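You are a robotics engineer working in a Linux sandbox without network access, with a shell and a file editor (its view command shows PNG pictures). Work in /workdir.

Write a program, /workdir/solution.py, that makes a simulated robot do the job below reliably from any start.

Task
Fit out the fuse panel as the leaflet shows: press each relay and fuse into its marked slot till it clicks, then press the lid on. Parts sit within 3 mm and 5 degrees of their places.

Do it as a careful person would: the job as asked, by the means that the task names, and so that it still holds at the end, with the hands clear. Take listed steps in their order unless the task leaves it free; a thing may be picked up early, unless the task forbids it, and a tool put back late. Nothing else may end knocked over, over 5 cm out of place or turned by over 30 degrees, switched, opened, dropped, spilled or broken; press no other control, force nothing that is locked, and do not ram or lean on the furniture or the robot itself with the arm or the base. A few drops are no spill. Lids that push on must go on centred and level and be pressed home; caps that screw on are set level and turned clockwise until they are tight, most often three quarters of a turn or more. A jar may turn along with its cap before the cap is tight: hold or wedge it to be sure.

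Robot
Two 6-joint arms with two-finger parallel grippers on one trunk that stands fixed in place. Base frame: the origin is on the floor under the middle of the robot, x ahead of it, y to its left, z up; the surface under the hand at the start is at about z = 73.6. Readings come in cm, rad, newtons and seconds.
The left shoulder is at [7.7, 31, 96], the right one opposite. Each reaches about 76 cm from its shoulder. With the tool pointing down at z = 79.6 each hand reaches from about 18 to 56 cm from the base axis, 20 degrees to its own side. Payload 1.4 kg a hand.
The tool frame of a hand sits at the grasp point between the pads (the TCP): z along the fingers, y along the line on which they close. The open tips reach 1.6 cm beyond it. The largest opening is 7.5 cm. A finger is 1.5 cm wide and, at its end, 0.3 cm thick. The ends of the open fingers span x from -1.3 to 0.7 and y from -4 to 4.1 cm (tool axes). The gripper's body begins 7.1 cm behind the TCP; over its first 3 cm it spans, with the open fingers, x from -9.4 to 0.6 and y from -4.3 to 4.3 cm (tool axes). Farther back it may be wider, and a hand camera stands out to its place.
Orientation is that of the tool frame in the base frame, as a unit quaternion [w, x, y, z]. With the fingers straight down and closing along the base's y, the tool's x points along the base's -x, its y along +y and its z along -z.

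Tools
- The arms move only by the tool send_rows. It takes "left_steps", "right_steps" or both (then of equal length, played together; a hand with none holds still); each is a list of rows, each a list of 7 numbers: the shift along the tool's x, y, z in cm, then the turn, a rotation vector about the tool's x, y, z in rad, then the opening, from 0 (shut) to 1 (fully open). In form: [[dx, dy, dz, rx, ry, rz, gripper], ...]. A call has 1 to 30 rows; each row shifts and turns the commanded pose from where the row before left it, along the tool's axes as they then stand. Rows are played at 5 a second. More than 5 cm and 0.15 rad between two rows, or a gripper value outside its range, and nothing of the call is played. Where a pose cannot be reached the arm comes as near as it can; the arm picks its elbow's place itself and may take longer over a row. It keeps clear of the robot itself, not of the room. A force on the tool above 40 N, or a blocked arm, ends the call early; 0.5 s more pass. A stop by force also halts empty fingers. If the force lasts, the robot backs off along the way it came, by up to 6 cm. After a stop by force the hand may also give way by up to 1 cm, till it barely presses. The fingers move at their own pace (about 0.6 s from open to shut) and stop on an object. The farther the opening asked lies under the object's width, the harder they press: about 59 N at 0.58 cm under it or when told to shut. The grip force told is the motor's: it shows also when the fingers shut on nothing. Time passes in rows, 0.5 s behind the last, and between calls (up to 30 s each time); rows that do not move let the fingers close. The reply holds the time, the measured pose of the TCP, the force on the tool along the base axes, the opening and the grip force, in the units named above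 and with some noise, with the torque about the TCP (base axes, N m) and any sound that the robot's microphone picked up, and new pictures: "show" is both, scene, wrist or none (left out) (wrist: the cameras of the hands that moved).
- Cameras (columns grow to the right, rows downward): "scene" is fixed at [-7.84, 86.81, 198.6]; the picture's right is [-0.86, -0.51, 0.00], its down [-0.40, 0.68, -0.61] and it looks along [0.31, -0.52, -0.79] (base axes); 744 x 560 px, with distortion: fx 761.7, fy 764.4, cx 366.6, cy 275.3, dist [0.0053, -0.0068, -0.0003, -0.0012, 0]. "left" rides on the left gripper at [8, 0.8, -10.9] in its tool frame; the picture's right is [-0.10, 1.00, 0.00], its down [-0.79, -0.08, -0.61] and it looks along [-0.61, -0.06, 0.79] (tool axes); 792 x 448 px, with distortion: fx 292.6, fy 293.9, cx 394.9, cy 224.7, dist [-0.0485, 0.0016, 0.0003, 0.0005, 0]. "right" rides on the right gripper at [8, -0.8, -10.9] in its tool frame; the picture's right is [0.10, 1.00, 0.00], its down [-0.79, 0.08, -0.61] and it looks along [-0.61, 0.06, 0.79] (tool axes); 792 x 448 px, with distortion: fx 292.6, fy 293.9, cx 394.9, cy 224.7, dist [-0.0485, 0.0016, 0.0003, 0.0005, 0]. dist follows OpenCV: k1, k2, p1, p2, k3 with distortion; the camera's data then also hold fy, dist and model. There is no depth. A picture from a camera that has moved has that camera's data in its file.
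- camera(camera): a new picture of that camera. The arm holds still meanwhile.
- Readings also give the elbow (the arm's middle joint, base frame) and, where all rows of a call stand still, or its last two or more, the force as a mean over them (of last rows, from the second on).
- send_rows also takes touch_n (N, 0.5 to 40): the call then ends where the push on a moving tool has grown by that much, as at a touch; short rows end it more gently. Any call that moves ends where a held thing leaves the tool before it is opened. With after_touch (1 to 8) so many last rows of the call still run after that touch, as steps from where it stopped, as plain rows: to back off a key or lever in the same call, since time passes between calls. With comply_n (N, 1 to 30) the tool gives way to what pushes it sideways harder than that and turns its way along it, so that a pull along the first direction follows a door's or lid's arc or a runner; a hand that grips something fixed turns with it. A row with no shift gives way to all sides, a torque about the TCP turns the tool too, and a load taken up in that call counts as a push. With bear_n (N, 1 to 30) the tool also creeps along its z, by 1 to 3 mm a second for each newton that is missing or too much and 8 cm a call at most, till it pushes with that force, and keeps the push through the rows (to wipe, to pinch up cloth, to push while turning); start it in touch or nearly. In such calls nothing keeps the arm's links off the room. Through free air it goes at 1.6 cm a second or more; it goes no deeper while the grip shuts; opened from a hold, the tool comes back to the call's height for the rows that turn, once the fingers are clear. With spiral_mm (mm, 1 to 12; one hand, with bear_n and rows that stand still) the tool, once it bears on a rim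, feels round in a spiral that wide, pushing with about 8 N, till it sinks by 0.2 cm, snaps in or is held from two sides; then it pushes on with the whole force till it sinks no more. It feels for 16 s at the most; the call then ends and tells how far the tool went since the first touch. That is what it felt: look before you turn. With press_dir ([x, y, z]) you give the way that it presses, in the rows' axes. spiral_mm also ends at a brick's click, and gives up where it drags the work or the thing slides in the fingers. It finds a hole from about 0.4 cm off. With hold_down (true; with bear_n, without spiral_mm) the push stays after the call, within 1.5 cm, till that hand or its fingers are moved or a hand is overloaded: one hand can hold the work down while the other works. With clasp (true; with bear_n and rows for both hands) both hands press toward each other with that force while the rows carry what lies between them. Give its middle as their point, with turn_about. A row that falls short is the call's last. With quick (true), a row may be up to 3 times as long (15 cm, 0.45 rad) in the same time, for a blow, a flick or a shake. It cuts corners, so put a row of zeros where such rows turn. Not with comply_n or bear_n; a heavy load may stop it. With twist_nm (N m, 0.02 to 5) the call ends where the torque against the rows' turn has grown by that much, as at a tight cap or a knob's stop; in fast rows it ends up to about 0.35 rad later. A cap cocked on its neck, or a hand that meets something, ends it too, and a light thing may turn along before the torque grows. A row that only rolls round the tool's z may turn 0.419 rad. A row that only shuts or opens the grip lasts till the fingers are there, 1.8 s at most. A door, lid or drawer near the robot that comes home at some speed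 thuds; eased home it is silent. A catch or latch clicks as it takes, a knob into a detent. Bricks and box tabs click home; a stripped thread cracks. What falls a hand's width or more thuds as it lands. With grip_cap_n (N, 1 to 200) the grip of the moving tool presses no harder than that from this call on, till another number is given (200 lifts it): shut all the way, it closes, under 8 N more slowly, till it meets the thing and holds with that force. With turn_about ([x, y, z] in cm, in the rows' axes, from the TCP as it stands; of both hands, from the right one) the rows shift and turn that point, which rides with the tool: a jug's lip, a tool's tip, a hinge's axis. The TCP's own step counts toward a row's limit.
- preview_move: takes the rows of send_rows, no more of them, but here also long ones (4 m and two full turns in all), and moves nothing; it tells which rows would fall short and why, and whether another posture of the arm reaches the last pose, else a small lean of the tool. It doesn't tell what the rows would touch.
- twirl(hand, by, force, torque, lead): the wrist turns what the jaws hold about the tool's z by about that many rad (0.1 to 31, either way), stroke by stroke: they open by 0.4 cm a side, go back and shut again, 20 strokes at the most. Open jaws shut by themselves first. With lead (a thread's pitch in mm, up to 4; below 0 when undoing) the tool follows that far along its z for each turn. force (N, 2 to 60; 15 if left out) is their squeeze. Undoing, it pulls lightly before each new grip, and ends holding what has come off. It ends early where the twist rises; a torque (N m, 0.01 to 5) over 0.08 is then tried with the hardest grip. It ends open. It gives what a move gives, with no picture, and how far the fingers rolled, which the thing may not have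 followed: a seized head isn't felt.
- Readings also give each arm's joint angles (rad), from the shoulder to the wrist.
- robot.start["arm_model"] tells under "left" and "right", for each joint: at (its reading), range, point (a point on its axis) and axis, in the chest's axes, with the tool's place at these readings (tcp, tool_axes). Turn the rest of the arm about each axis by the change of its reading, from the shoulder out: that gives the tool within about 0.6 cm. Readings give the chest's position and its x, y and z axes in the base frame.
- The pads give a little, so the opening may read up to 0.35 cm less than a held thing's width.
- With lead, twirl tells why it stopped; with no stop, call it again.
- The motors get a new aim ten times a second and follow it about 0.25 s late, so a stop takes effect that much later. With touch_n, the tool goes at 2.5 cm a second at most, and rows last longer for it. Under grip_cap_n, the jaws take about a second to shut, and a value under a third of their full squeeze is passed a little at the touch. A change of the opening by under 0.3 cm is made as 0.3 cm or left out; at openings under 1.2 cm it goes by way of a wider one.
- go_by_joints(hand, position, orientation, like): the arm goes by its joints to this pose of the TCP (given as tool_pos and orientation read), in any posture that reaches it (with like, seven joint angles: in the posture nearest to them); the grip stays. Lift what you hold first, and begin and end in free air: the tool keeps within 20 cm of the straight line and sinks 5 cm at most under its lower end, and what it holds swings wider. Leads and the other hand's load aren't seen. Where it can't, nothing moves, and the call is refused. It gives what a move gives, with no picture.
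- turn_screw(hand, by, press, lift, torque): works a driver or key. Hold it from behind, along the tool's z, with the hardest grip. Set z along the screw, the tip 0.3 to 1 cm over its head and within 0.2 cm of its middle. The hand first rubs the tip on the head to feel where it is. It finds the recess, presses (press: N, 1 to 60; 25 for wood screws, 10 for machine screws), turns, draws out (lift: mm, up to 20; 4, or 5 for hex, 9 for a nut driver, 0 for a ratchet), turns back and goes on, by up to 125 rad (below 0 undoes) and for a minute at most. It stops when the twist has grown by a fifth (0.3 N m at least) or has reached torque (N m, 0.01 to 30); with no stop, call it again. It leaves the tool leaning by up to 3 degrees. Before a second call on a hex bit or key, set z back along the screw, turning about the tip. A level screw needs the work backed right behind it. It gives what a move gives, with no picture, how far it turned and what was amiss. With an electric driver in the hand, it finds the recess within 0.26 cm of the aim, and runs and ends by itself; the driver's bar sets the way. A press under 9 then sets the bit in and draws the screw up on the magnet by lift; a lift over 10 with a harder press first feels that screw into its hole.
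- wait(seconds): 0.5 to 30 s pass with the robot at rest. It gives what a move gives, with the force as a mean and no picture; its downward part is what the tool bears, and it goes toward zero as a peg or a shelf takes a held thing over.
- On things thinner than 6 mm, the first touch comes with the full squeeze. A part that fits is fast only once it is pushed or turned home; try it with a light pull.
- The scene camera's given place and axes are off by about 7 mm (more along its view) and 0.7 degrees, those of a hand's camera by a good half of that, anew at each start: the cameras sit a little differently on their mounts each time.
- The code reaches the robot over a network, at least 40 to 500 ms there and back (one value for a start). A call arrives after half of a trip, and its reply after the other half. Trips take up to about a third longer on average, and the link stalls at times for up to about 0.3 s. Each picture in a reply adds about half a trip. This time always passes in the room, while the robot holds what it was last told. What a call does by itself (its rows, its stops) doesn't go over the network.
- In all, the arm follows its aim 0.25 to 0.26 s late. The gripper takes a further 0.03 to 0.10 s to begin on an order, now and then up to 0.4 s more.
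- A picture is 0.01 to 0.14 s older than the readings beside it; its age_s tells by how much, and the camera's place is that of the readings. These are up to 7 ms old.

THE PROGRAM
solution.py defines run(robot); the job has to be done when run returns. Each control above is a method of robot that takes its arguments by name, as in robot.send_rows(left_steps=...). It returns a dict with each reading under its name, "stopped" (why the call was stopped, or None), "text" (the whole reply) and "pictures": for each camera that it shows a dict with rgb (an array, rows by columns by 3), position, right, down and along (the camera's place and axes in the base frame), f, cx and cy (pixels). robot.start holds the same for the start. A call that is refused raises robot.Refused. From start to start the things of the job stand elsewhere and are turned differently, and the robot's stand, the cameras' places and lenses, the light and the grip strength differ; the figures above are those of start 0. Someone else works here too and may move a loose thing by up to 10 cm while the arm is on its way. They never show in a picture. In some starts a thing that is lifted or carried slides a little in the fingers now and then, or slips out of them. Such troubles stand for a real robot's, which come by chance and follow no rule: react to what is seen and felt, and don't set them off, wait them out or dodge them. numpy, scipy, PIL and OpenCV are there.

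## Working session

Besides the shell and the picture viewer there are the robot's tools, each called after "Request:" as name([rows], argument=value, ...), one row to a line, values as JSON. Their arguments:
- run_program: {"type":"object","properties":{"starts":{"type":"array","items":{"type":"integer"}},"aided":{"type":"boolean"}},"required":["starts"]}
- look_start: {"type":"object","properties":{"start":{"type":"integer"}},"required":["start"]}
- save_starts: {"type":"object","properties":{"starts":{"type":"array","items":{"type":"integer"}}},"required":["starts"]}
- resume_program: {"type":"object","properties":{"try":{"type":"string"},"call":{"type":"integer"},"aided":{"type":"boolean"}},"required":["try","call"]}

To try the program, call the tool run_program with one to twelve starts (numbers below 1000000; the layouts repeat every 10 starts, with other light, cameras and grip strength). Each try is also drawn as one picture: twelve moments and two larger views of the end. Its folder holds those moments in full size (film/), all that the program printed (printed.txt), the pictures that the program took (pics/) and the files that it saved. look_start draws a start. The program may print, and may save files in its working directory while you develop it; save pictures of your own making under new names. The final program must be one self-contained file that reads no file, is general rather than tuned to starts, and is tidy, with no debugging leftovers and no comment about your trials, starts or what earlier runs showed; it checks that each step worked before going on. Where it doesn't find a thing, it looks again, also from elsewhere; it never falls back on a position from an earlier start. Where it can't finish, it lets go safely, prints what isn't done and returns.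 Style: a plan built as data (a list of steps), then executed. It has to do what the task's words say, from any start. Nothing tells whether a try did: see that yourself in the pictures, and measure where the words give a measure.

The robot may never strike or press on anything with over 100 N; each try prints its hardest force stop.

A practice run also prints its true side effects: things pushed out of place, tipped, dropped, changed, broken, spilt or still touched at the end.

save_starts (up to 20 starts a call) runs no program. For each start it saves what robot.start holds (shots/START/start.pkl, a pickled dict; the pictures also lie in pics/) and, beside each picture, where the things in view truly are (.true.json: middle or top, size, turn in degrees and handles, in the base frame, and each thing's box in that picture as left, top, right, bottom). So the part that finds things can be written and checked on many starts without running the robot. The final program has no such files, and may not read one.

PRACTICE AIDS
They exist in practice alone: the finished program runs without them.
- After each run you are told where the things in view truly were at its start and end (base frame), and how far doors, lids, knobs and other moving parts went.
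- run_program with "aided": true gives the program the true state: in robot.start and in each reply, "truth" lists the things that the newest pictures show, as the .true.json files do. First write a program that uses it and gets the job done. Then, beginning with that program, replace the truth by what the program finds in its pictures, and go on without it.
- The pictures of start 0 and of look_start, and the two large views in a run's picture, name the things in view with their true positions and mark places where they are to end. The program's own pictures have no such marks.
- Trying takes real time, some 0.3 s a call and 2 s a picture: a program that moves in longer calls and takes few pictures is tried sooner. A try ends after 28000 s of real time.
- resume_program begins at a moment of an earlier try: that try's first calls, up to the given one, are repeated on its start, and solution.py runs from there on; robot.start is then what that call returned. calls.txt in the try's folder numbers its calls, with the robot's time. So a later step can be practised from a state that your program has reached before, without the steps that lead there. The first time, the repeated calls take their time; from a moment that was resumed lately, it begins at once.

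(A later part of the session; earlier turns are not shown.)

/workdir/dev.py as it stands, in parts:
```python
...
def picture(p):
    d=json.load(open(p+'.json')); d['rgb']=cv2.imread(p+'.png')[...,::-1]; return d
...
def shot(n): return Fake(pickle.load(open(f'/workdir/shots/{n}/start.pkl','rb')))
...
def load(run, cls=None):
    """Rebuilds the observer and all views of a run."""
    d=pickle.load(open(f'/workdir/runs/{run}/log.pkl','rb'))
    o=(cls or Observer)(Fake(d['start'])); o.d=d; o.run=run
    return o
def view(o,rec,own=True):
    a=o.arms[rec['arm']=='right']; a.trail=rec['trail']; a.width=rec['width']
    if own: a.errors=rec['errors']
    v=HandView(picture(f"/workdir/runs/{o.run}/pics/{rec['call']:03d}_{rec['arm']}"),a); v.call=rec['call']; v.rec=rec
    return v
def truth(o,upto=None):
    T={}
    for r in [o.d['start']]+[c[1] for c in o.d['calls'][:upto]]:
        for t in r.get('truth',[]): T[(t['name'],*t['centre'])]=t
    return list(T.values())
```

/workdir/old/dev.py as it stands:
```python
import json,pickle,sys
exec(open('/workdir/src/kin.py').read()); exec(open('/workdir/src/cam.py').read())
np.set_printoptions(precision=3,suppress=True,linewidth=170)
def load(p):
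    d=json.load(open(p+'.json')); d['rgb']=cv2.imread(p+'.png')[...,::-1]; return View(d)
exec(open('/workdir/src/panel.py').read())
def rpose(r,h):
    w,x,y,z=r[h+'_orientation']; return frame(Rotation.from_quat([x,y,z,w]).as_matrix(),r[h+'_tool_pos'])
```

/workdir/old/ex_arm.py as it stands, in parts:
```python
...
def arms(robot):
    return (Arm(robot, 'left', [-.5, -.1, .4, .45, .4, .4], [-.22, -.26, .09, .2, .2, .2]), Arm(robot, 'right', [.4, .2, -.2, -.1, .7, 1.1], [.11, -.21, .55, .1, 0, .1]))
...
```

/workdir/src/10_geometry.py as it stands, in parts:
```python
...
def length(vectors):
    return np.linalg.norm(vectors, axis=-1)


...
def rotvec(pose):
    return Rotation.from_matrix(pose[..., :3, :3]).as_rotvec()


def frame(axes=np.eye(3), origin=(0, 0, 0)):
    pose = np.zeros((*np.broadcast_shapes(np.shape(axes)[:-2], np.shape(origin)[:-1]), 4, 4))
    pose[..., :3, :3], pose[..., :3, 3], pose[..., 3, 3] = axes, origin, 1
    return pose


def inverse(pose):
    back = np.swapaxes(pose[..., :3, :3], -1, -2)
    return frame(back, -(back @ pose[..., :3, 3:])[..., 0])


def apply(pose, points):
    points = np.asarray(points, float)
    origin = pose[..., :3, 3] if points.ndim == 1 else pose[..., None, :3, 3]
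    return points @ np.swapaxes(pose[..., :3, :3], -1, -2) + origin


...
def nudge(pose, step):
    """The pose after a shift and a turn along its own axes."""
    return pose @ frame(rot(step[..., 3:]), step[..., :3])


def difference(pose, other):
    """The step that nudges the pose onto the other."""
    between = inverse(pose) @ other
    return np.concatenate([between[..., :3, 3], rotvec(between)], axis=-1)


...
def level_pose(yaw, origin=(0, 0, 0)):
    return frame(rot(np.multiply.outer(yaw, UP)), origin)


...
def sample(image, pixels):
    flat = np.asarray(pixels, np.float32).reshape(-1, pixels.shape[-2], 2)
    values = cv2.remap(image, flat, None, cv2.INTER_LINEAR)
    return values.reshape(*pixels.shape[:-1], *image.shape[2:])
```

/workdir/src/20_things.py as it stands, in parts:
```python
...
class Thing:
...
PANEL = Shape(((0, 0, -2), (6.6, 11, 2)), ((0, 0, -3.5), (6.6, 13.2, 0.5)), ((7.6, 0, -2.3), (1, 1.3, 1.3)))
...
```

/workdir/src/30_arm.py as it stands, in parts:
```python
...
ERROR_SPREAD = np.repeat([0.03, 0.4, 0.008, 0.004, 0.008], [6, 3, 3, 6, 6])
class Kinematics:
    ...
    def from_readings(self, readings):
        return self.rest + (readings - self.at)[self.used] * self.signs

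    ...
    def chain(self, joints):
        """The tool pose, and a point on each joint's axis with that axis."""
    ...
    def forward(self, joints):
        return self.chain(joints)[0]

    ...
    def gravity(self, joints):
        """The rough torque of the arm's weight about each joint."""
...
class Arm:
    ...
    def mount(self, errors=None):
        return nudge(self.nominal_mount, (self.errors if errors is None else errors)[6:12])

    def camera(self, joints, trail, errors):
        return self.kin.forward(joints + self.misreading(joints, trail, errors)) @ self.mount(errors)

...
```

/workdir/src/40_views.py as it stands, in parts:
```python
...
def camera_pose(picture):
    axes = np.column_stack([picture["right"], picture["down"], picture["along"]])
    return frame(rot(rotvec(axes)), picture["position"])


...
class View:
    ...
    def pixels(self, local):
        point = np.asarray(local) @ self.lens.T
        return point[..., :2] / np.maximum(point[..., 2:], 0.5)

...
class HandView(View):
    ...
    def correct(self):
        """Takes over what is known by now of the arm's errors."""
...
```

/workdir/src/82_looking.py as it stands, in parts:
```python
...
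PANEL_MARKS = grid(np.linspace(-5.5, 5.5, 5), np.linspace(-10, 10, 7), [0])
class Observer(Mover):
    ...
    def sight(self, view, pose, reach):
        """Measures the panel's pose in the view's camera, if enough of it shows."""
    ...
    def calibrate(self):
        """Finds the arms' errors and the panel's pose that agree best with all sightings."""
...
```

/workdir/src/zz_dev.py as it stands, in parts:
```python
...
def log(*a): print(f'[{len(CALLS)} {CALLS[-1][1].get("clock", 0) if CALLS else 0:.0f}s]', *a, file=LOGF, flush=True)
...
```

View /workdir/v/m.png

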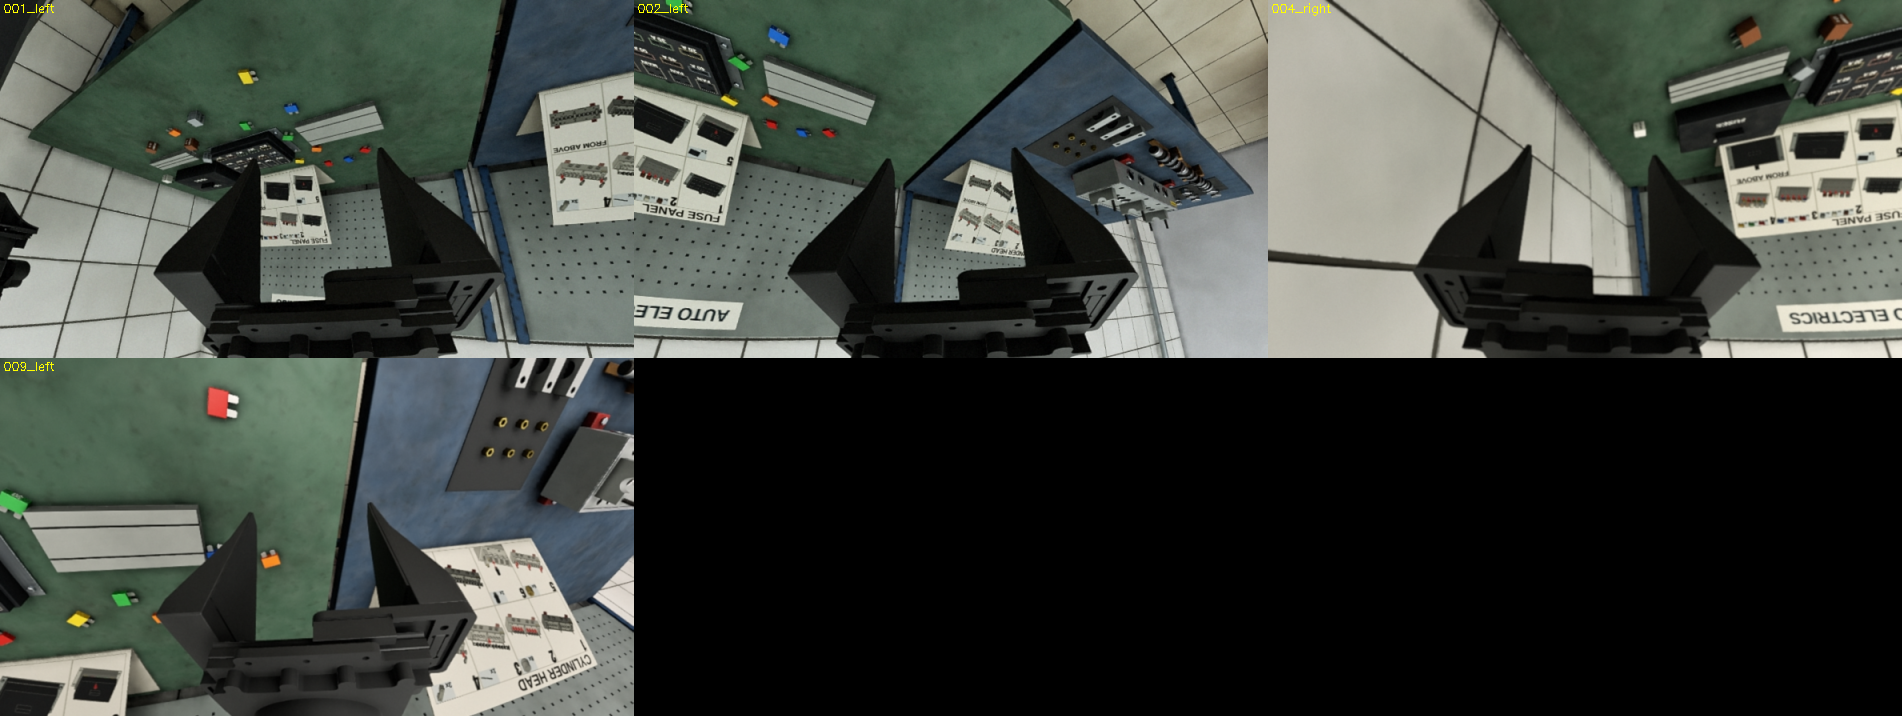

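View /workdir/runs/011_start3/film.png

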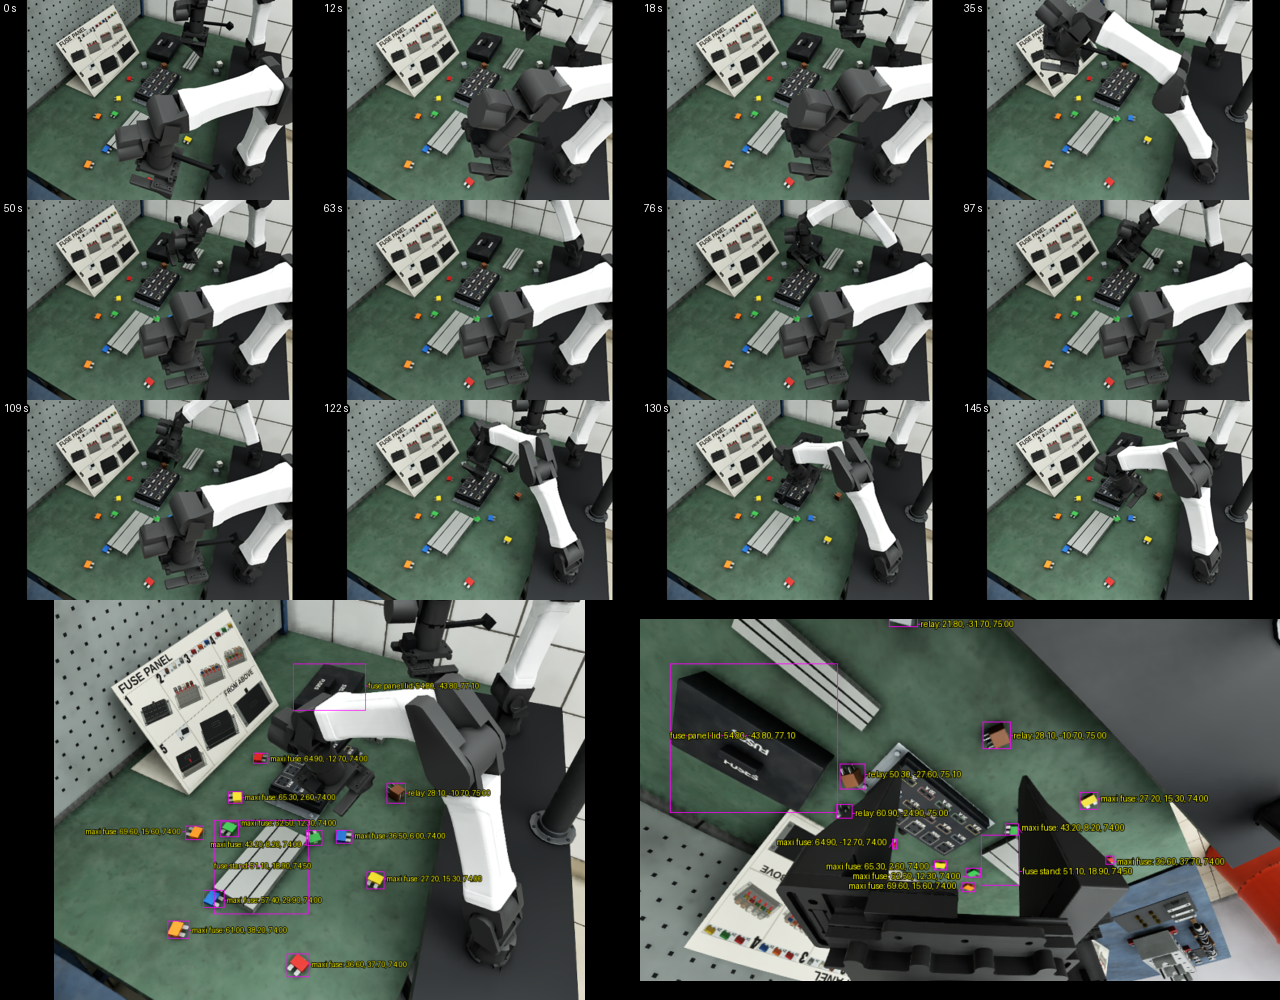

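```bash
cd /workdir && python3 - <<'E'
from dev import *
print([shot(s).start['pictures']['scene']['position'].round().tolist() for s in range(20)])
o=load('011_start3')
n,h,c,q=o.d['moves'][8]; a=o.arms[0]
for x in c[::2]: print(x,a.kin.chain(x)[1][2:4].ravel(),a.kin.forward(x)[:3,3])
r=o.d['calls'][8][1]; print(r['left_wrist_force'],a.kin.from_readings(r['left_joint angles']),c[29])
E
ls runs/011_start8/pics | head -14; ls runs/011_start3/pics | wc -l
```

```text
[[-8.0, 87.0, 199.0], [85.0, 27.0, 179.0], [-12.0, 74.0, 194.0], [23.0, 71.0, 159.0], [-30.0, 46.0, 176.0], [-38.0, 85.0, 135.0], [42.0, 63.0, 153.0], [-4.0, 74.0, 198.0], [5.0, 45.0, 164.0], [-0.0, 83.0, 145.0], [18.0, 9.0, 198.0], [24.0, 57.0, 176.0], [41.0, -13.0, 192.0], [36.0, 82.0, 146.0], [5.0, 63.0, 176.0], [-1.0, -5.0, 215.0], [31.0, 73.0, 172.0], [15.0, 76.0, 155.0], [16.0, 43.0, 170.0], [-27.0, 131.0, 203.0]]
[-0.9   0.54  1.09  1.47  0.35  1.65] [ 15.57  17.85 118.72  31.15  -1.93 117.26] [39.65  3.14 95.76]
[-0.9   0.58  0.85  1.52  0.35  1.65] [ 16.24  17.   118.04  31.69  -2.62 121.59] [ 42.14  -0.   100.52]
[-0.9   0.65  0.53  1.59  0.35  1.64] [ 17.06  15.95 117.1   31.48  -2.34 126.78] [ 44.32  -2.72 106.91]
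[-0.9   0.71  0.22  1.65  0.35  1.64] [ 17.85  14.95 116.08  30.3   -0.85 131.29] [ 45.36  -3.99 113.32]
[-0.87  0.75  0.02  1.69  0.33  1.56] [ 18.77  14.73 115.41  29.99   1.33 133.6 ] [ 46.12  -2.98 116.76]
[-0.8   0.74  0.02  1.69  0.28  1.36] [ 19.92  15.79 115.42  32.14   3.32 133.63] [ 47.65  -0.13 115.8 ]
[-0.72  0.74  0.02  1.69  0.22  1.15] [ 20.97  16.93 115.44  34.11   5.46 133.65] [ 48.87   2.58 114.88]
[-0.64  0.74  0.02  1.69  0.16  0.94] [ 21.93  18.14 115.45  35.92   7.74 133.68] [ 49.82   5.12 114.06]
[-0.56  0.74  0.02  1.69  0.11  0.74] [ 22.79  19.43 115.47  37.53  10.15 133.71] [ 50.57   7.48 113.37]
[-0.48  0.74  0.02  1.69  0.05  0.53] [ 23.54  20.77 115.48  38.95  12.67 133.74] [ 51.19   9.67 112.85]
[-0.41  0.74  0.02  1.69 -0.01  0.33] [ 24.19  22.17 115.5   40.17  15.3  133.77] [ 51.74  11.7  112.55]
[-0.33  0.74  0.02  1.69 -0.06  0.12] [ 24.73  23.61 115.51  41.18  18.   133.79] [ 52.27  13.64 112.47]
[-0.25  0.74  0.02  1.69 -0.12 -0.09] [ 25.16  25.09 115.52  41.97  20.78 133.82] [ 52.82  15.54 112.62]
[-0.17  0.74  0.02  1.69 -0.18 -0.29] [ 25.46  26.6  115.54  42.55  23.62 133.85] [ 53.4   17.46 113.02]
[-0.09  0.74  0.02  1.69 -0.24 -0.5 ] [ 25.65  28.13 115.55  42.9   26.5  133.88] [ 54.03  19.48 113.64]
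[-0.02  0.74  0.02  1.69 -0.29 -0.71] [ 25.72  29.67 115.57  43.03  29.4  133.91] [ 54.69  21.66 114.45]
[ 0.06  0.74  0.02  1.69 -0.35 -0.91] [ 25.67  31.22 115.58  42.94  32.3  133.94] [ 55.35  24.07 115.43]
[ 0.14  0.73  0.02  1.69 -0.41 -1.12] [ 25.5   32.77 115.6   42.61  35.2  133.97] [ 55.95  26.75 116.54]
[ 0.22  0.73  0.02  1.69 -0.47 -1.33] [ 25.2   34.3  115.61  42.05  38.08 134.  ] [ 56.44  29.72 117.71]
[ 0.3   0.73  0.02  1.69 -0.53 -1.54] [ 24.78  35.81 115.63  41.26  40.91 134.03] [ 56.75  32.99 118.91]
[ 0.33  0.69  0.22  1.62 -0.55 -1.62] [ 23.72  36.05 116.43  42.52  42.48 131.97] [ 57.27  34.42 116.32]
[ 0.33  0.61  0.54  1.5  -0.55 -1.62] [ 22.28  35.56 117.59  44.06  43.01 127.9 ] [ 56.87  34.28 110.96]
[ 0.33  0.54  0.85  1.38 -0.55 -1.62] [ 20.76  35.04 118.63  44.24  43.07 123.12] [ 54.98  33.64 105.15]
[ 0.33  0.47  1.17  1.27 -0.55 -1.62] [ 19.17  34.49 119.56  42.99  42.64 117.96] [51.55 32.46 99.24]
[ 0.33  0.43  1.35  1.2  -0.55 -1.62] [ 18.2   34.16 120.05  41.56  42.15 114.87] [48.8  31.52 95.85]
[ 0.33  0.42  1.37  1.19 -0.55 -1.62] [ 18.12  34.14 120.09  41.42  42.1  114.62] [48.55 31.43 95.57]
[-2.9, 0.9, -2.8] [-0.06  0.68  0.16  1.62 -0.26 -0.6 ] [-0.06  0.74  0.02  1.69 -0.26 -0.6 ]
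000_left.json
000_left.png
000_right.json
000_right.png
000_scene.json
000_scene.png
001_left.json
001_left.png
002_left.json
002_left.png
004_right.json
004_right.png
007_left.json
007_left.png
68
```

```bash
cd /workdir && for d in runs/011_*; do echo $d $(ls $d/pics/*.png | wc -l) $(du -sm $d | cut -f1); done; df -h /workdir /tmp | tail -2; ls runs/011_start8/pics/*.png | xargs -n1 basename | tr '\n' ' '; python3 - <<'E'
from dev import *
o=load('011_start8'); print([(v['call'],v['arm'][0]) for v in o.d['views']])
E
head -8 runs/011_start8/calls.txt
```

```text
runs/011_start1 33 23
runs/011_start12 32 25
runs/011_start2 30 25
runs/011_start3 34 25
runs/011_start4 32 24
runs/011_start5 34 25
runs/011_start6 34 25
runs/011_start7 33 26
runs/011_start8 33 23
runs/011_start9 33 21
/dev/vda        252G  2.0G   80G   3% /
/dev/vda        252G  2.0G   80G   3% /
000_left.png 000_right.png 000_scene.png 001_left.png 002_left.png 004_right.png 007_left.png 008_left.png 010_left.png 011_left.png 015_right.png 016_right.png 018_right.png 019_right.png 021_right.png 023_right.png 024_right.png 026_right.png 027_right.png 029_right.png 030_right.png 031_right.png 033_right.png 034_right.png 037_left.png 039_left.png 040_left.png 042_left.png 043_left.png 045_left.png 046_left.png 050_left.png 051_left.png [(0, 'l'), (0, 'r'), (1, 'l'), (2, 'l'), (3, 'r'), (5, 'l'), (6, 'l'), (7, 'l'), (8, 'l'), (10, 'r'), (11, 'r'), (12, 'r'), (13, 'r'), (14, 'r'), (15, 'r'), (16, 'r'), (17, 'r'), (18, 'r'), (19, 'r'), (20, 'r'), (21, 'r'), (22, 'r'), (23, 'r'), (25, 'l'), (26, 'l'), (27, 'l'), (28, 'l'), (29, 'l'), (30, 'l'), (31, 'l'), (33, 'l'), (34, 'l')]
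1 2.7 s send_rows
2 6.0 s send_rows
3 8.7 s send_rows
4 14.2 s send_rows
5 16.9 s send_rows
6 22.4 s send_rows
7 25.0 s send_rows
8 28.3 s send_rows
```

```bash
cd /workdir && python3 - <<'E'
p='/workdir/dev.py';s=open(p).read()
s="import os\nos.environ['OMP_NUM_THREADS']=os.environ['OPENBLAS_NUM_THREADS']='1'\n"+s
s=s.replace("""o.run=run
""","""o.run=run
    fs=sorted((f for f in glob.glob(f'/workdir/runs/{run}/pics/*.png') if 'scene' not in f),key=lambda f:(int(f.split('/')[-1].split('_')[0]),f))
    k=-1;last=None
    for rec in d['views']:
        if (rec['call'],rec['arm'])!=last:
            k+=1;last=rec['call'],rec['arm']
            pos=(d['calls'][rec['call']-1][1] if rec['call'] else d['start'])[rec['arm']+'_tool_pos']
            def ok(f):
                j=json.load(open(f[:-4]+'.json')); return rec['arm'] in f and length((camera_pose(j)@inverse(o.arms[rec['arm']=='right'].nominal_mount))[:3,3]-pos)<.1
            while k<len(fs) and not ok(fs[k]): k+=1
        rec['file']=fs[k][:-4] if k<len(fs) else None
""")
s=s.replace("""picture(f"/workdir/runs/{o.run}/pics/{rec['call']:03d}_{rec['arm']}")""","picture(rec['file'])")
open(p,'w').write(s)
E
cat > t2.py <<'E'
from dev import *
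from multiprocessing import Pool
G={'010_start0':(50.5,8.2,77.8,6.4),'011_start1':(51.4,-34.9,79.2,-55.2),'011_start12':(66.8,.65,78.7,0),'011_start2':(51.8,-.1,78.3,-1),'011_start3':(48.9,-12.3,77.6,-11.7),'011_start4':(32.3,55.7,78.9,60.2),'011_start5':(50.6,-4.5,77.4,-2.2),'011_start6':(49.8,-20.2,77.4,-7.3),'011_start7':(51.5,5.1,77.6,10.3)}
def f(run):
    o=load(run); L=[l for l in open(f'runs/{run}/log.txt') if ']      [' in l][-2:]
    o.views=[view(o,r) for r in o.d['views']]
    import re
    for a,l in zip(o.arms,L): a.errors=np.array(re.findall(r'-?\d+\.\d*',l),float)*np.repeat([1/57.3,1,1/57.3,1e-3,1e-3],[6,3,3,6,6])
    o.panel=Thing('panel',PANEL,level_pose(np.radians(G[run][3]),G[run][:3]))
    for k in range(2):
      for v in o.views:
        v.correct(); v.sighting=None; o.sight(v,o.panel.pose,8)
      o.calibrate()
    return run,o.panel.pose,[a.errors for a in o.arms],[(v.arm.name,v.call,v.joints,v.trail,v.sighting) for v in o.views]
with Pool(2) as p: pickle.dump(p.map(f,list(G)),open('v/sight.pkl','wb'))
E
time python3 t2.py; cat > t3.py <<'E'
from dev import *
for run,G,E,V in pickle.load(open('v/sight.pkl','rb'))[:7:6]:
    o=load(run); print(run,G[:3,3])
    for a,e in zip(o.arms,E):
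        for h,c,q,tr,s in V:
            if s and h==a.name: print(h[0],c,'q',q,'g',a.kin.gravity(q)[1:5],'d',length(s[0][:3,3]).round(),difference(G,a.camera(q,tr,e)@s[0])*[1,1,1,57,57,57],np.sqrt(np.diag(np.linalg.inv(s[1].T@s[1])))[3:5]*57)
E
python3 t3.py
```

```text
010_start0 [50.43  8.18 77.89]
l 0 q [0.54 0.09 1.55 1.5  0.01 0.53] g [ 5.53  4.79 -0.02 -0.02] d 58.0 [-0.12  0.23 -0.53  0.92  0.11 -0.1 ] [0.14 0.15]
l 1 q [ 0.68 -0.09  1.39  1.64 -0.46  1.13] g [4.14 4.89 0.25 0.18] d 63.0 [-0.1   0.02 -0.5   0.69 -0.01 -0.17] [0.21 0.25]
l 13 q [-0.52  0.58  0.95  1.63 -0.19 -0.83] g [ 9.11  4.76 -0.05  0.1 ] d 37.0 [-0.03 -0.05  0.09 -0.22  0.33 -0.06] [0.15 0.16]
l 15 q [-0.72  0.66  0.64  1.63  0.64  1.61] g [ 9.74  4.9   0.25 -0.28] d 42.0 [ 0.03  0.09  0.14 -0.11  0.85  0.01] [0.26 0.41]
l 16 q [-0.79  0.67  1.4   1.27  0.62  1.37] g [ 8.88  3.99 -0.25 -0.27] d 24.0 [-0.12 -0.1   0.05 -0.13  0.62 -0.17] [0.1 0.1]
l 17 q [-0.63  0.18  2.01  0.8   0.35  1.59] g [ 5.53  4.12  0.19 -0.18] d 30.0 [ 0.02 -0.04  0.09 -0.1   0.21 -0.05] [0.09 0.1 ]
l 18 q [-0.42  0.64  1.17  1.08 -0.32  1.62] g [9.74 5.02 0.33 0.11] d 22.0 [-0.02 -0.08 -0.05 -0.16  0.54 -0.14] [0.1 0.1]
l 19 q [-0.58  0.96  0.68  1.29  0.08 -0.11] g [11.53  5.06  0.26 -0.03] d 20.0 [ 0.02 -0.01 -0.01 -0.09  0.16  0.04] [0.09 0.1 ]
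l 20 q [-0.45  0.7   1.12  0.97  0.09 -0.48] g [10.18  5.11  0.44 -0.03] d 20.0 [ 0.05  0.02  0.01 -0.11 -0.04  0.16] [0.09 0.1 ]
l 21 q [-0.34  0.7   1.14  1.03 -0.05 -0.47] g [10.07  4.99  0.35  0.03] d 21.0 [ 0.05  0.04 -0.03 -0.2   0.12 -0.03] [0.1 0.1]
l 22 q [-0.61  0.93  0.63  1.39  0.41 -0.77] g [11.36  5.06  0.24 -0.16] d 22.0 [ 0.03  0.01  0.01  0.08 -0.01  0.03] [0.1 0.1]
l 23 q [-0.43  0.83  0.94  1.38  0.07 -1.06] g [10.51  4.68 -0.03 -0.01] d 22.0 [-0.01 -0.03 -0.01  0.13  0.05  0.02] [0.1 0.1]
l 24 q [-0.7   0.54  1.68  0.1   0.27 -0.37] g [ 8.82  4.79  0.95 -0.08] d 19.0 [-0.15  0.01  0.06 -0.3  -0.02  0.24] [0.09 0.09]
r 3 q [ 0.7  -0.09  1.37  1.66 -0.46  1.15] g [4.18 4.87 0.24 0.18] d 50.0 [-0.   -0.08  0.    0.04  0.04  0.14] [0.11 0.12]
r 4 q [ 0.57 -0.26  1.55  1.36 -0.04  0.06] g [3.2  5.24 0.61 0.01] d 55.0 [ 0.    0.02 -0.01 -0.08 -0.05  0.02] [0.15 0.16]
r 6 q [ 0.84  0.19  1.51  1.49 -0.16  0.18] g [ 6.19  4.7  -0.08  0.07] d 48.0 [-0.13  0.2  -0.01  0.22 -0.01  0.42] [0.15 0.15]
r 8 q [ 1.    0.05  1.68  1.45 -0.52 -1.35] g [ 5.13  4.71 -0.05  0.24] d 46.0 [ 0.08 -0.01 -0.01  0.07 -0.03  0.1 ] [0.11 0.11]
r 27 q [ 0.64  0.71  0.99  1.05  0.2  -0.23] g [10.42  5.26  0.49 -0.08] d 27.0 [ 0.04 -0.03 -0.09  0.04  0.02 -0.01] [0.1 0.1]
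r 28 q [ 0.73  0.8   1.05  0.86  0.05 -0.39] g [10.85  5.17  0.54 -0.01] d 22.0 [ 0.01  0.03 -0.05 -0.01  0.02 -0.07] [0.09 0.1 ]
r 29 q [ 0.74  0.66  1.38  0.43 -0.4   0.24] g [9.93 5.09 0.79 0.13] d 21.0 [-0.03 -0.05  0.02 -0.04  0.03 -0.12] [0.09 0.09]
r 30 q [ 0.91  0.82  1.15  0.44 -0.6   0.45] g [11.02  5.26  0.82  0.18] d 18.0 [-0.06  0.02  0.03  0.03  0.13 -0.18] [0.09 0.09]
r 31 q [ 0.87  0.75  1.25  0.6  -0.66  0.92] g [10.37  5.01  0.63  0.22] d 20.0 [ 0.01 -0.    0.17  0.19 -0.01 -0.18] [0.09 0.09]
r 32 q [ 0.71  0.9   0.81  1.17 -0.26  0.88] g [11.27  5.1   0.33  0.1 ] d 22.0 [ 0.03  0.04 -0.05  0.13  0.06 -0.01] [0.09 0.1 ]
r 33 q [ 0.63  0.6   1.51  0.17  0.26 -0.19] g [ 9.59  5.12  0.99 -0.07] d 20.0 [-0.01 -0.   -0.01  0.15 -0.1  -0.07] [0.09 0.09]
r 34 q [ 0.98  0.5   1.34  1.41 -0.43 -1.3 ] g [ 8.29  4.49 -0.15  0.21] d 34.0 [-0.02  0.01  0.02 -0.05  0.18  0.16] [0.1 0.1]
r 35 q [ 0.93  0.97  0.59  1.37 -0.3  -1.57] g [11.59  5.09  0.27  0.15] d 25.0 [ 0.01  0.01  0.05 -0.06  0.22  0.  ] [0.1  0.11]
011_start5 [50.63 -4.46 77.47]
l 0 q [0.35 0.11 1.38 1.64 0.02 0.34] g [ 5.66  4.79 -0.01 -0.02] d 63.0 [-0.1   0.12 -0.37  0.57  0.18  0.11] [0.12 0.12]
l 1 q [ 0.47 -0.14  1.41  1.58 -0.4   0.91] g [3.88 4.96 0.36 0.15] d 67.0 [-0.18 -0.02 -0.3   0.58 -0.06 -0.16] [0.18 0.21]
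l 9 q [-0.91  0.48  1.16  1.46  0.36  1.66] g [ 8.53  4.86  0.05 -0.18] d 34.0 [ 0.09 -0.03  0.2  -0.15  0.37  0.  ] [0.11 0.12]
l 10 q [-0.72  0.15  1.59  1.57  0.46  1.51] g [ 5.74  4.53 -0.22 -0.22] d 44.0 [-0.03  0.07  0.02  0.07  0.23 -0.07] [0.1 0.1]
l 11 q [-1.37  0.19  1.81  1.3   0.69  1.38] g [ 5.67  4.16 -0.21 -0.3 ] d 41.0 [-0.07 -0.18  0.37 -0.47  0.28 -0.13] [0.13 0.12]
l 27 q [-0.63  0.86  0.8   1.16  0.17 -0.74] g [11.2   5.21  0.41 -0.06] d 22.0 [ 0.14  0.05 -0.11 -0.18  0.08  0.11] [0.09 0.1 ]
l 28 q [-0.48  0.95  0.67  1.51 -0.19 -1.05] g [11.24  4.81  0.    0.11] d 25.0 [ 0.09 -0.04 -0.22 -0.41  0.5   0.03] [0.1 0.1]
l 29 q [-0.8   0.85  0.95  1.22  0.59 -1.46] g [10.77  4.83  0.15 -0.23] d 20.0 [ 0.   -0.02  0.02  0.01 -0.01 -0.03] [0.09 0.09]
l 30 q [-0.78  0.87  0.91  1.07  0.64 -1.03] g [11.07  5.06  0.35 -0.24] d 19.0 [ 0.03  0.02 -0.02 -0.03  0.07  0.1 ] [0.09 0.09]
l 31 q [-0.68  0.56  1.66  0.16  0.29 -0.34] g [ 8.93  4.72  0.89 -0.09] d 20.0 [-0.1   0.09  0.05 -0.37  0.12  0.28] [0.09 0.09]
l 32 q [-0.5   0.52  1.55  0.37 -0.19  0.33] g [9.01 5.09 0.85 0.06] d 24.0 [-0.02 -0.08  0.08 -0.59  0.1  -0.14] [0.09 0.09]
l 33 q [-1.04  0.65  1.23  1.3   0.48  1.24] g [ 9.31  4.52 -0.06 -0.23] d 29.0 [-0.09 -0.17  0.14 -0.05  0.43 -0.09] [0.1 0.1]
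l 34 q [-0.85  0.54  1.51  1.01  0.2   1.46] g [ 8.46  4.39  0.11 -0.11] d 26.0 [-0.08 -0.03  0.07 -0.01  0.51  0.06] [0.09 0.09]
l 35 q [-0.88  0.84  0.51  1.59  0.27  1.72] g [10.87  4.97  0.27 -0.14] d 32.0 [0.08 0.07 0.01 0.03 0.83 0.12] [0.13 0.16]
r 4 q [ 0.2  -0.24  1.5   1.4   0.14 -0.26] g [ 3.28  5.18  0.59 -0.05] d 52.0 [-0.03 -0.13 -0.06 -0.21 -0.15 -0.  ] [0.14 0.15]
r 13 q [ 0.43 -0.01  1.65  1.39  0.16  0.38] g [ 4.84  4.95  0.14 -0.08] d 46.0 [ 0.02  0.01 -0.06  0.21 -0.07 -0.13] [0.18 0.19]
r 16 q [ 0.95 -0.07  1.78  1.36 -0.38 -1.58] g [4.32 4.87 0.1  0.19] d 40.0 [0.02 0.   0.04 0.16 0.13 0.1 ] [0.11 0.11]
r 17 q [ 1.01  0.55  1.42  1.51 -0.71 -1.29] g [ 8.16  4.03 -0.4   0.29] d 33.0 [-0.05  0.02  0.   -0.09  0.24  0.11] [0.1 0.1]
r 18 q [ 1.03  0.67  1.43  0.94 -0.75 -1.55] g [9.15 4.27 0.12 0.32] d 27.0 [-0.01  0.    0.1   0.    0.12 -0.05] [0.1 0.1]
r 19 q [ 0.5   1.05  0.44  1.47  0.01 -1.31] g [11.89  5.03  0.23  0.02] d 24.0 [-0.02  0.01 -0.09 -0.1   0.13  0.01] [0.1 0.1]
r 20 q [ 0.59  0.9   0.77  1.23 -0.28  0.29] g [11.26  5.08  0.29  0.11] d 21.0 [ 0.03 -0.03 -0.   -0.01  0.02 -0.03] [0.09 0.09]
r 21 q [0.4  0.89 0.88 1.37 0.02 0.58] g [10.82  4.69 -0.03 -0.02] d 22.0 [ 0.02  0.01  0.01  0.11 -0.03  0.03] [0.1 0.1]
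r 22 q [0.43 1.   0.55 1.48 0.11 0.68] g [11.59  4.94  0.13 -0.06] d 23.0 [ 0.01  0.06 -0.04  0.14  0.1   0.06] [0.1 0.1]
r 23 q [ 0.75  0.84  1.09  0.77 -0.66  0.73] g [10.9   5.01  0.51  0.24] d 17.0 [ 0.02  0.01  0.1   0.02 -0.07 -0.16] [0.09 0.09]
r 24 q [ 0.66  0.61  1.5   0.41 -0.33  0.5 ] g [9.41 4.9  0.76 0.11] d 19.0 [-0.03  0.    0.07  0.05 -0.03 -0.07] [0.09 0.09]
r 25 q [0.32 0.79 0.87 1.49 0.44 1.5 ] g [10.39  4.78 -0.01 -0.21] d 28.0 [ 0.    0.03 -0.05 -0.03  0.03 -0.02] [0.11 0.12]
real	1m14.667s
user	2m20.748s
sys	0m1.533s
```

```bash
cd /workdir && cat > t3.py <<'E'
from dev import *
from multiprocessing import Pool
def f(item):
    run,G,E,V=item
    o=load(run); out=[]; groups=[]; tz=min(t['foot_top_z'][0] for t in truth(o))+4
    for a in o.arms:
        v=o.open_view[a]; R=[]
        for h,c,q,tr,s in V:
            if s and h==a.name and length(difference(G,a.camera(q,tr,E[h=='right'])@s[0])[:3])<1.5:
                P=PANEL_MARKS[sample(v.clear,v.pixels(apply(s[0],PANEL_MARKS)))>.5]; p=v.pixels(apply(s[0],P))
                J=np.transpose([(v.pixels(apply(nudge(s[0],1e-4*e),P))-p).ravel()*1e4 for e in np.eye(6)])
                u=p-v.lens[:2,2]; r2=(u**2).sum(1,keepdims=True)/293**2
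                B=np.transpose([x.ravel() for x in (u*.01,u*[1,-1]*.003,0*u+[3,0],0*u+[0,3],u*r2*.01)])
                R.append((q,tr,*s,np.linalg.pinv(J)@B))
        groups.append([np.array(c) for c in zip(*R)])
    for name,on in (('base',[0,0,0,0]),('lens',[1,0,0,0]),('tilt',[0,1,0,0]),('gain',[0,0,1,0]),('scale',[0,0,0,1]),('all',[1,1,1,1])):
        def res(p,raw=False):
            T=[];W=[]
            for a,(q,tr,L,w,B),x in zip(o.arms,groups,p[5:].reshape(2,-1)):
                e=x[:24]*ERROR_SPREAD; L=nudge(L,B@x[24:29]*on[0]); L[:,:3,3]*=1+.01*p[4]*on[3]
                C=a.camera(q+(q-[0,.6,1.2,1.1,0,0])*x[34:40]*.01*on[2],tr,e)
                S=frame(origin=a.kin.base); C=nudge(S,np.r_[x[29:32]*.3,x[32:34]*.01,0]*on[1])@inverse(S)@C
                d=difference(level_pose(p[3],p[:3]),C@L); T.append(d); W.append((w@d[...,None]).ravel())
            return np.vstack(T) if raw else np.concatenate([*W,p[4:]])
        r=least_squares(res,np.r_[G[:3,3],rotvec(G)[2],0,E[0]/ERROR_SPREAD,[0]*16,E[1]/ERROR_SPREAD,[0]*16],x_scale='jac')
        x=r.x[5:].reshape(2,-1)
        out.append(f"{run[4:]} {name} {r.cost:.0f} dz {r.x[2]-tz:.2f} {np.sqrt((res(r.x,True)**2).mean(0))*[1,1,1,57,57,57]} "+(f'{x[0,24:29]} {x[1,24:29]} {r.x[4]:.2f}' if name in('lens','all') else ''))
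    return '\n'.join(out)
with Pool(2) as p: print(*p.map(f,pickle.load(open('v/sight.pkl','rb'))),sep='\n')
E
python3 t3.py
```

```text
start0 base 247 dz 0.21 [0.06 0.07 0.1  0.23 0.32 0.14] 
start0 lens 175 dz -0.05 [0.08 0.1  0.07 0.22 0.22 0.12] [0.45 0.9  0.64 1.35 0.29] [0.38 0.56 0.07 0.73 0.07] 0.00
start0 tilt 46 dz 0.26 [0.04 0.04 0.04 0.07 0.12 0.06] 
start0 gain 216 dz 0.41 [0.05 0.07 0.1  0.22 0.29 0.13] 
start0 scale 246 dz 0.21 [0.06 0.06 0.11 0.23 0.32 0.14] 
start0 all 33 dz 0.26 [0.02 0.04 0.03 0.05 0.12 0.05] [ 0.16 -0.06  0.25  0.33  0.1 ] [-0.03  0.04  0.08  0.18  0.  ] 0.13
start1 base 81 dz 0.22 [0.04 0.05 0.04 0.12 0.2  0.06] 
start1 lens 49 dz 0.05 [0.03 0.03 0.04 0.11 0.1  0.07] [ 0.32  0.2   0.1  -0.07  0.01] [ 0.22 -0.08  0.24  0.7   0.23] -0.00
start1 tilt 38 dz 0.35 [0.03 0.03 0.03 0.07 0.14 0.04] 
start1 gain 66 dz 0.34 [0.04 0.04 0.04 0.1  0.19 0.06] 
start1 scale 79 dz 0.24 [0.05 0.05 0.05 0.12 0.2  0.06] 
start1 all 20 dz 0.30 [0.02 0.02 0.03 0.05 0.09 0.04] [ 0.26  0.03  0.14 -0.22  0.06] [ 0.17 -0.16  0.22  0.41  0.1 ] 0.14
start12 base 292 dz 0.22 [0.1  0.07 0.13 0.23 0.23 0.12] 
start12 lens 228 dz -0.02 [0.12 0.09 0.1  0.19 0.15 0.12] [ 0.79 -0.17  0.59  0.55  0.35] [0.37 0.26 0.12 1.08 0.12] 0.00
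start12 tilt 144 dz 0.35 [0.09 0.07 0.11 0.1  0.17 0.11] 
start12 gain 231 dz 0.30 [0.09 0.07 0.12 0.2  0.2  0.11] 
start12 scale 292 dz 0.22 [0.1  0.07 0.13 0.24 0.23 0.12] 
start12 all 99 dz 0.58 [0.06 0.05 0.07 0.09 0.15 0.08] [ 0.29 -0.29  0.2   0.04  0.04] [ 0.07  0.01  0.14 -0.14 -0.03] -0.87
start2 base 251 dz 0.06 [0.12 0.08 0.07 0.17 0.2  0.16] 
start2 lens 188 dz -0.19 [0.1  0.07 0.07 0.15 0.16 0.14] [ 0.94  0.26 -0.22  0.62  0.57] [-0.31  0.78  0.    0.74  0.12] 0.00
start2 tilt 116 dz 0.19 [0.09 0.04 0.08 0.09 0.14 0.07] 
start2 gain 220 dz 0.03 [0.11 0.08 0.06 0.16 0.2  0.15] 
start2 scale 250 dz 0.02 [0.11 0.09 0.07 0.17 0.2  0.16] 
start2 all 86 dz 0.21 [0.07 0.04 0.06 0.11 0.16 0.07] [ 0.69 -0.12  0.08 -0.21  0.42] [0.04 0.39 0.05 0.51 0.02] -0.69
start3 base 270 dz 0.22 [0.09 0.08 0.1  0.2  0.29 0.09] 
start3 lens 210 dz -0.04 [0.12 0.11 0.07 0.18 0.28 0.1 ] [0.35 0.78 0.16 0.89 0.19] [0.38 0.02 0.32 0.87 0.04] 0.00
start3 tilt 48 dz 0.37 [0.03 0.02 0.03 0.07 0.13 0.06] 
start3 gain 237 dz 0.23 [0.1  0.11 0.09 0.19 0.28 0.11] 
start3 scale 269 dz 0.22 [0.08 0.07 0.11 0.21 0.29 0.09] 
start3 all 31 dz 0.42 [0.03 0.02 0.02 0.05 0.1  0.05] [0.04 0.09 0.09 0.05 0.02] [ 0.06 -0.03  0.44  0.25 -0.01] -0.01
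start4 base 426 dz 0.30 [0.1  0.08 0.13 0.36 0.25 0.22] 
start4 lens 364 dz 0.05 [0.08 0.07 0.12 0.32 0.27 0.2 ] [ 1.15 -0.47 -0.    0.86 -0.12] [-0.28  0.11  0.29  0.61 -0.11] -0.00
start4 tilt 51 dz 0.27 [0.04 0.04 0.04 0.07 0.14 0.07] 
start4 gain 387 dz 0.19 [0.1  0.09 0.12 0.33 0.25 0.18] 
start4 scale 426 dz 0.31 [0.1  0.08 0.13 0.36 0.25 0.22] 
start4 all 43 dz 0.23 [0.03 0.03 0.03 0.05 0.15 0.06] [ 0.06 -0.05  0.11  0.38 -0.16] [-0.09 -0.12  0.15  0.19  0.08] -0.22
start5 base 310 dz 0.12 [0.07 0.06 0.12 0.25 0.3  0.1 ] 
start5 lens 246 dz -0.23 [0.08 0.07 0.09 0.24 0.28 0.08] [-0.18  0.5  -0.32  1.01  0.37] [0.05 0.26 0.23 0.74 0.13] 0.00
start5 tilt 45 dz 0.06 [0.03 0.03 0.04 0.07 0.1  0.06] 
start5 gain 287 dz 0.36 [0.06 0.06 0.12 0.24 0.29 0.11] 
start5 scale 307 dz 0.09 [0.06 0.06 0.13 0.25 0.29 0.11] 
start5 all 31 dz 0.06 [0.02 0.02 0.04 0.05 0.09 0.04] [-0.01  0.04  0.02  0.11  0.11] [0.14 0.27 0.31 0.31 0.1 ] 0.18
start6 base 330 dz 0.14 [0.1  0.12 0.1  0.26 0.25 0.17] 
start6 lens 272 dz -0.23 [0.11 0.14 0.11 0.24 0.23 0.16] [0.   1.14 0.01 1.09 0.16] [ 0.44  0.79  0.06  1.36 -0.21] -0.00
start6 tilt 58 dz 0.11 [0.04 0.04 0.03 0.05 0.09 0.07] 
start6 gain 273 dz 0.18 [0.09 0.11 0.09 0.24 0.22 0.15] 
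start6 scale 320 dz 0.05 [0.1  0.08 0.11 0.26 0.24 0.17] 
start6 all 45 dz 0.23 [0.04 0.04 0.03 0.05 0.06 0.04] [-0.2  -0.36  0.04 -0.21 -0.01] [-0.05  0.11  0.34  0.11  0.07] 0.12
start7 base 249 dz -0.06 [0.07 0.07 0.1  0.2  0.31 0.15] 
start7 lens 221 dz -0.11 [0.06 0.08 0.09 0.18 0.29 0.14] [ 0.33 -0.01  0.4   0.42  0.05] [-0.26  0.2   0.38  0.31  0.21] -0.00
start7 tilt 53 dz 0.06 [0.04 0.04 0.05 0.06 0.09 0.05] 
start7 gain 213 dz 0.05 [0.06 0.07 0.1  0.19 0.28 0.12] 
start7 scale 249 dz -0.06 [0.07 0.07 0.1  0.2  0.31 0.15] 
start7 all 39 dz 0.05 [0.03 0.03 0.04 0.06 0.08 0.04] [-0.11  0.    0.14 -0.04 -0.05] [-0.03  0.16  0.26  0.41 -0.05] 0.12
```

```bash
cd /workdir && cat > t3.py <<'E'
from dev import *
from multiprocessing import Pool
def f(item):
    run,G,E,V=item
    o=load(run); out=[]; groups=[]; tz=min(t['foot_top_z'][0] for t in truth(o))+4
    for a in o.arms:
        R=[(q,tr,*s,a.kin.gravity(q+E[h=='right'][:6])) for h,c,q,tr,s in V if s and h==a.name and length(difference(G,a.camera(q,tr,E[h=='right'])@s[0])[:3])<1.5]
        groups.append([np.array(c) for c in zip(*R)])
    line=run[4:]
    for bias,wid in ((0,.1),(-.1,.1),(.1,.1),(0,.03),(0,.25),(0,.1)):
        def res(p,raw=False):
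            T=[];W=[]
            for a,(q,tr,L,w,g),x in zip(o.arms,groups,p[4:].reshape(2,-1)):
                e=x[:24]*ERROR_SPREAD; pl=np.tanh((g+[0,0,0,bias,0,0])/wid)
                C=a.kin.forward(q+e[:6]+e[12:18]*g+e[18:]*(pl-(1-abs(pl))*tr))@a.mount(e)
                S=frame(origin=a.kin.base); C=nudge(S,np.r_[x[24:27]*.3,x[27:29]*.01,0])@inverse(S)@C
                d=difference(level_pose(p[3],p[:3]),C@L); T.append(d); W.append((w@d[...,None]).ravel())
            return np.vstack(T) if raw else np.concatenate([*W,p[4:]])
        r=least_squares(res,np.r_[G[:3,3],rotvec(G)[2],E[0]/ERROR_SPREAD,[0]*5,E[1]/ERROR_SPREAD,[0]*5],x_scale='jac')
        line+=f' {r.cost:.0f}'
    x=r.x[4:].reshape(2,-1); sd=np.sqrt(np.diag(np.linalg.inv(r.jac.T@r.jac)))[4:].reshape(2,-1)
    for y,s in zip(x,sd): line+=f'\n   base {y[24:27]*.3} {y[27:]*.57} mount {y[6:9]*.4} +-{s[6:9]*.4} {y[9:12]*.46} flex {(y[12:18]*4).round(1)} play {(y[18:24]*8).round(1)}'
    return line
with Pool(2) as p: print(*p.map(f,pickle.load(open('v/sight.pkl','rb'))),sep='\n')
E
python3 t3.py
```

```text
start0 47 57 44 60 41 47
   base [0.02 0.12 0.02] [ 0.02 -1.27] mount [-0.17 -0.09 -0.07] +-[0.1  0.04 0.04] [0.13 0.25 0.19] flex [-0.   0.4  0.8  1.6  4.9 -0. ] play [ 2.6  1.1 -0.1  2.7  2.7 -0.2]
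   base [-0.02 -0.12 -0.02] [-0.02 -0.81] mount [ 0.13 -0.05  0.41] +-[0.09 0.05 0.04] [ 0.16 -0.1  -0.  ] flex [-0.   0.7 -2.2  2.8  3.8  0.2] play [2.  0.5 0.6 3.3 2.1 1.6]
start1 39 41 39 36 41 39
   base [ 0.02 -0.11 -0.05] [-0.06 -0.43] mount [-0.03 -0.44  0.18] +-[0.1  0.04 0.04] [ 0.55 -0.08  0.02] flex [ 0.   0.8 -0.1  4.   3.  -0. ] play [ 2.6 -0.1 -0.2  2.   2.2  0.1]
   base [-0.02  0.11  0.05] [-0.02 -1.36] mount [-0.12 -0.05 -0.6 ] +-[0.1  0.04 0.03] [ 0.19 -0.24 -0.15] flex [0.  0.8 1.7 5.3 1.5 0.1] play [2.3 0.5 0.2 1.6 1.5 1.1]
start12 135 143 126 137 144 135
   base [-0.12 -0.1   0.07] [ 0.22 -0.81] mount [-0.08 -0.27  0.25] +-[0.09 0.05 0.04] [ 0.13 -0.11 -0.34] flex [-0.   3.   0.  -2.2  2.9  0.3] play [ 0.1 -2.9  2.9  2.6  1.6  1.8]
   base [ 0.12  0.1  -0.07] [-0.   -1.08] mount [ 0.34 -0.39 -0.05] +-[0.1  0.03 0.05] [0.42 0.18 0.03] flex [-0.   0.7  0.6  4.6  0.5 -0.1] play [2.2 0.5 0.  1.1 2.9 0.7]
start2 115 120 115 117 118 115
   base [-0.13 -0.02 -0.  ] [ 0.55 -0.91] mount [0.11 0.14 0.2 ] +-[0.09 0.04 0.03] [ 0.53  0.27 -0.08] flex [-0.   1.7  2.5  3.7 -0.6  0. ] play [ 0.7 -1.3  0.4  2.1  2.4  1.2]
   base [0.13 0.02 0.  ] [-0.01 -0.86] mount [0.28 0.21 0.07] +-[0.09 0.04 0.04] [-0.33  0.17  0.03] flex [ 0.   0.7  1.2  3.8 -1.6 -0. ] play [2.2 0.3 0.1 2.5 3.2 1.1]
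start3 48 56 45 51 53 48
   base [-0.08 -0.03  0.11] [ 0.01 -0.88] mount [ 0.25  0.24 -0.84] +-[0.1  0.04 0.03] [0.24 0.42 0.14] flex [ 0.   0.8 -0.3  4.3  1.7  0. ] play [ 2.2  0.3 -0.   2.8  2.6  0. ]
   base [ 0.08  0.03 -0.11] [-0.1  -0.55] mount [-0.08  0.17 -0.04] +-[0.09 0.03 0.04] [ 0.43 -0.   -0.09] flex [-0.   0.7  1.1  5.7  2.5 -0.1] play [ 2.6 -0.1 -0.4  2.5  1.7  0.3]
start4 53 65 50 55 61 53
   base [ 0.03 -0.   -0.14] [ 0.01 -1.22] mount [ 0.25 -0.07 -0.92] +-[0.1  0.03 0.04] [ 0.14 -0.09 -0.05] flex [ 0.   0.3  0.5  5.3  4.9 -0. ] play [1.9 0.7 0.1 2.6 2.7 0.3]
   base [-0.03  0.    0.14] [-0.19 -1.01] mount [-0.13  0.29 -0.13] +-[0.1  0.07 0.07] [0.   0.21 0.24] flex [ 0.   0.7  3.   4.1  0.3 -0. ] play [ 2.  -0.3  0.2  0.7  3.   0.2]
start5 43 46 37 42 49 43
   base [-0.04  0.17  0.06] [ 0.15 -1.29] mount [-0.12 -0.29  0.18] +-[0.1  0.04 0.04] [-0.19  0.52  0.2 ] flex [ 0.   0.9 -0.7  4.   5.2 -0.1] play [ 2.5  0.9 -0.1  1.3  2.8  0.6]
   base [ 0.04 -0.17 -0.06] [-0.06 -0.65] mount [ 0.26 -0.1  -0.09] +-[0.1  0.03 0.04] [-0.41  0.01  0.11] flex [-0.   0.8  2.8  6.3  2.7  0. ] play [ 2.1 -0.1 -0.6  1.2  2.3  0.7]
start6 58 61 53 59 65 58
   base [0.03 0.12 0.13] [ 0.45 -1.27] mount [ 0.42 -0.3   0.41] +-[0.09 0.05 0.05] [0.   0.03 0.28] flex [-0.   0.2  3.5  3.8 -1.9  0. ] play [ 2.2  1.6 -1.   4.1  1.9  0.2]
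   base [-0.03 -0.12 -0.13] [-0.04 -1.17] mount [-0.15  0.31 -0.59] +-[0.1  0.04 0.04] [0.21 0.16 0.06] flex [ 0.   0.6  2.1  6.3  1.3 -0.1] play [ 2.7  0.6 -0.1  1.1  2.5  1. ]
start7 53 57 55 51 58 53
   base [ 0.06  0.04 -0.05] [ 0.19 -1.04] mount [-0.11 -0.4   0.47] +-[0.09 0.04 0.04] [ 0.01 -0.34 -0.32] flex [-0.   0.4 -0.2  3.7  4.3 -0. ] play [1.9 1.  0.1 2.  1.8 0.1]
   base [-0.06 -0.04  0.05] [-0.41 -0.95] mount [ 0.   -0.21 -0.62] +-[0.1  0.04 0.04] [-0.11 -0.25 -0.23] flex [ 0.   1.  -0.2  3.   0.6  0. ] play [ 2.3 -0.3  1.   2.8  2.   0.8]
```

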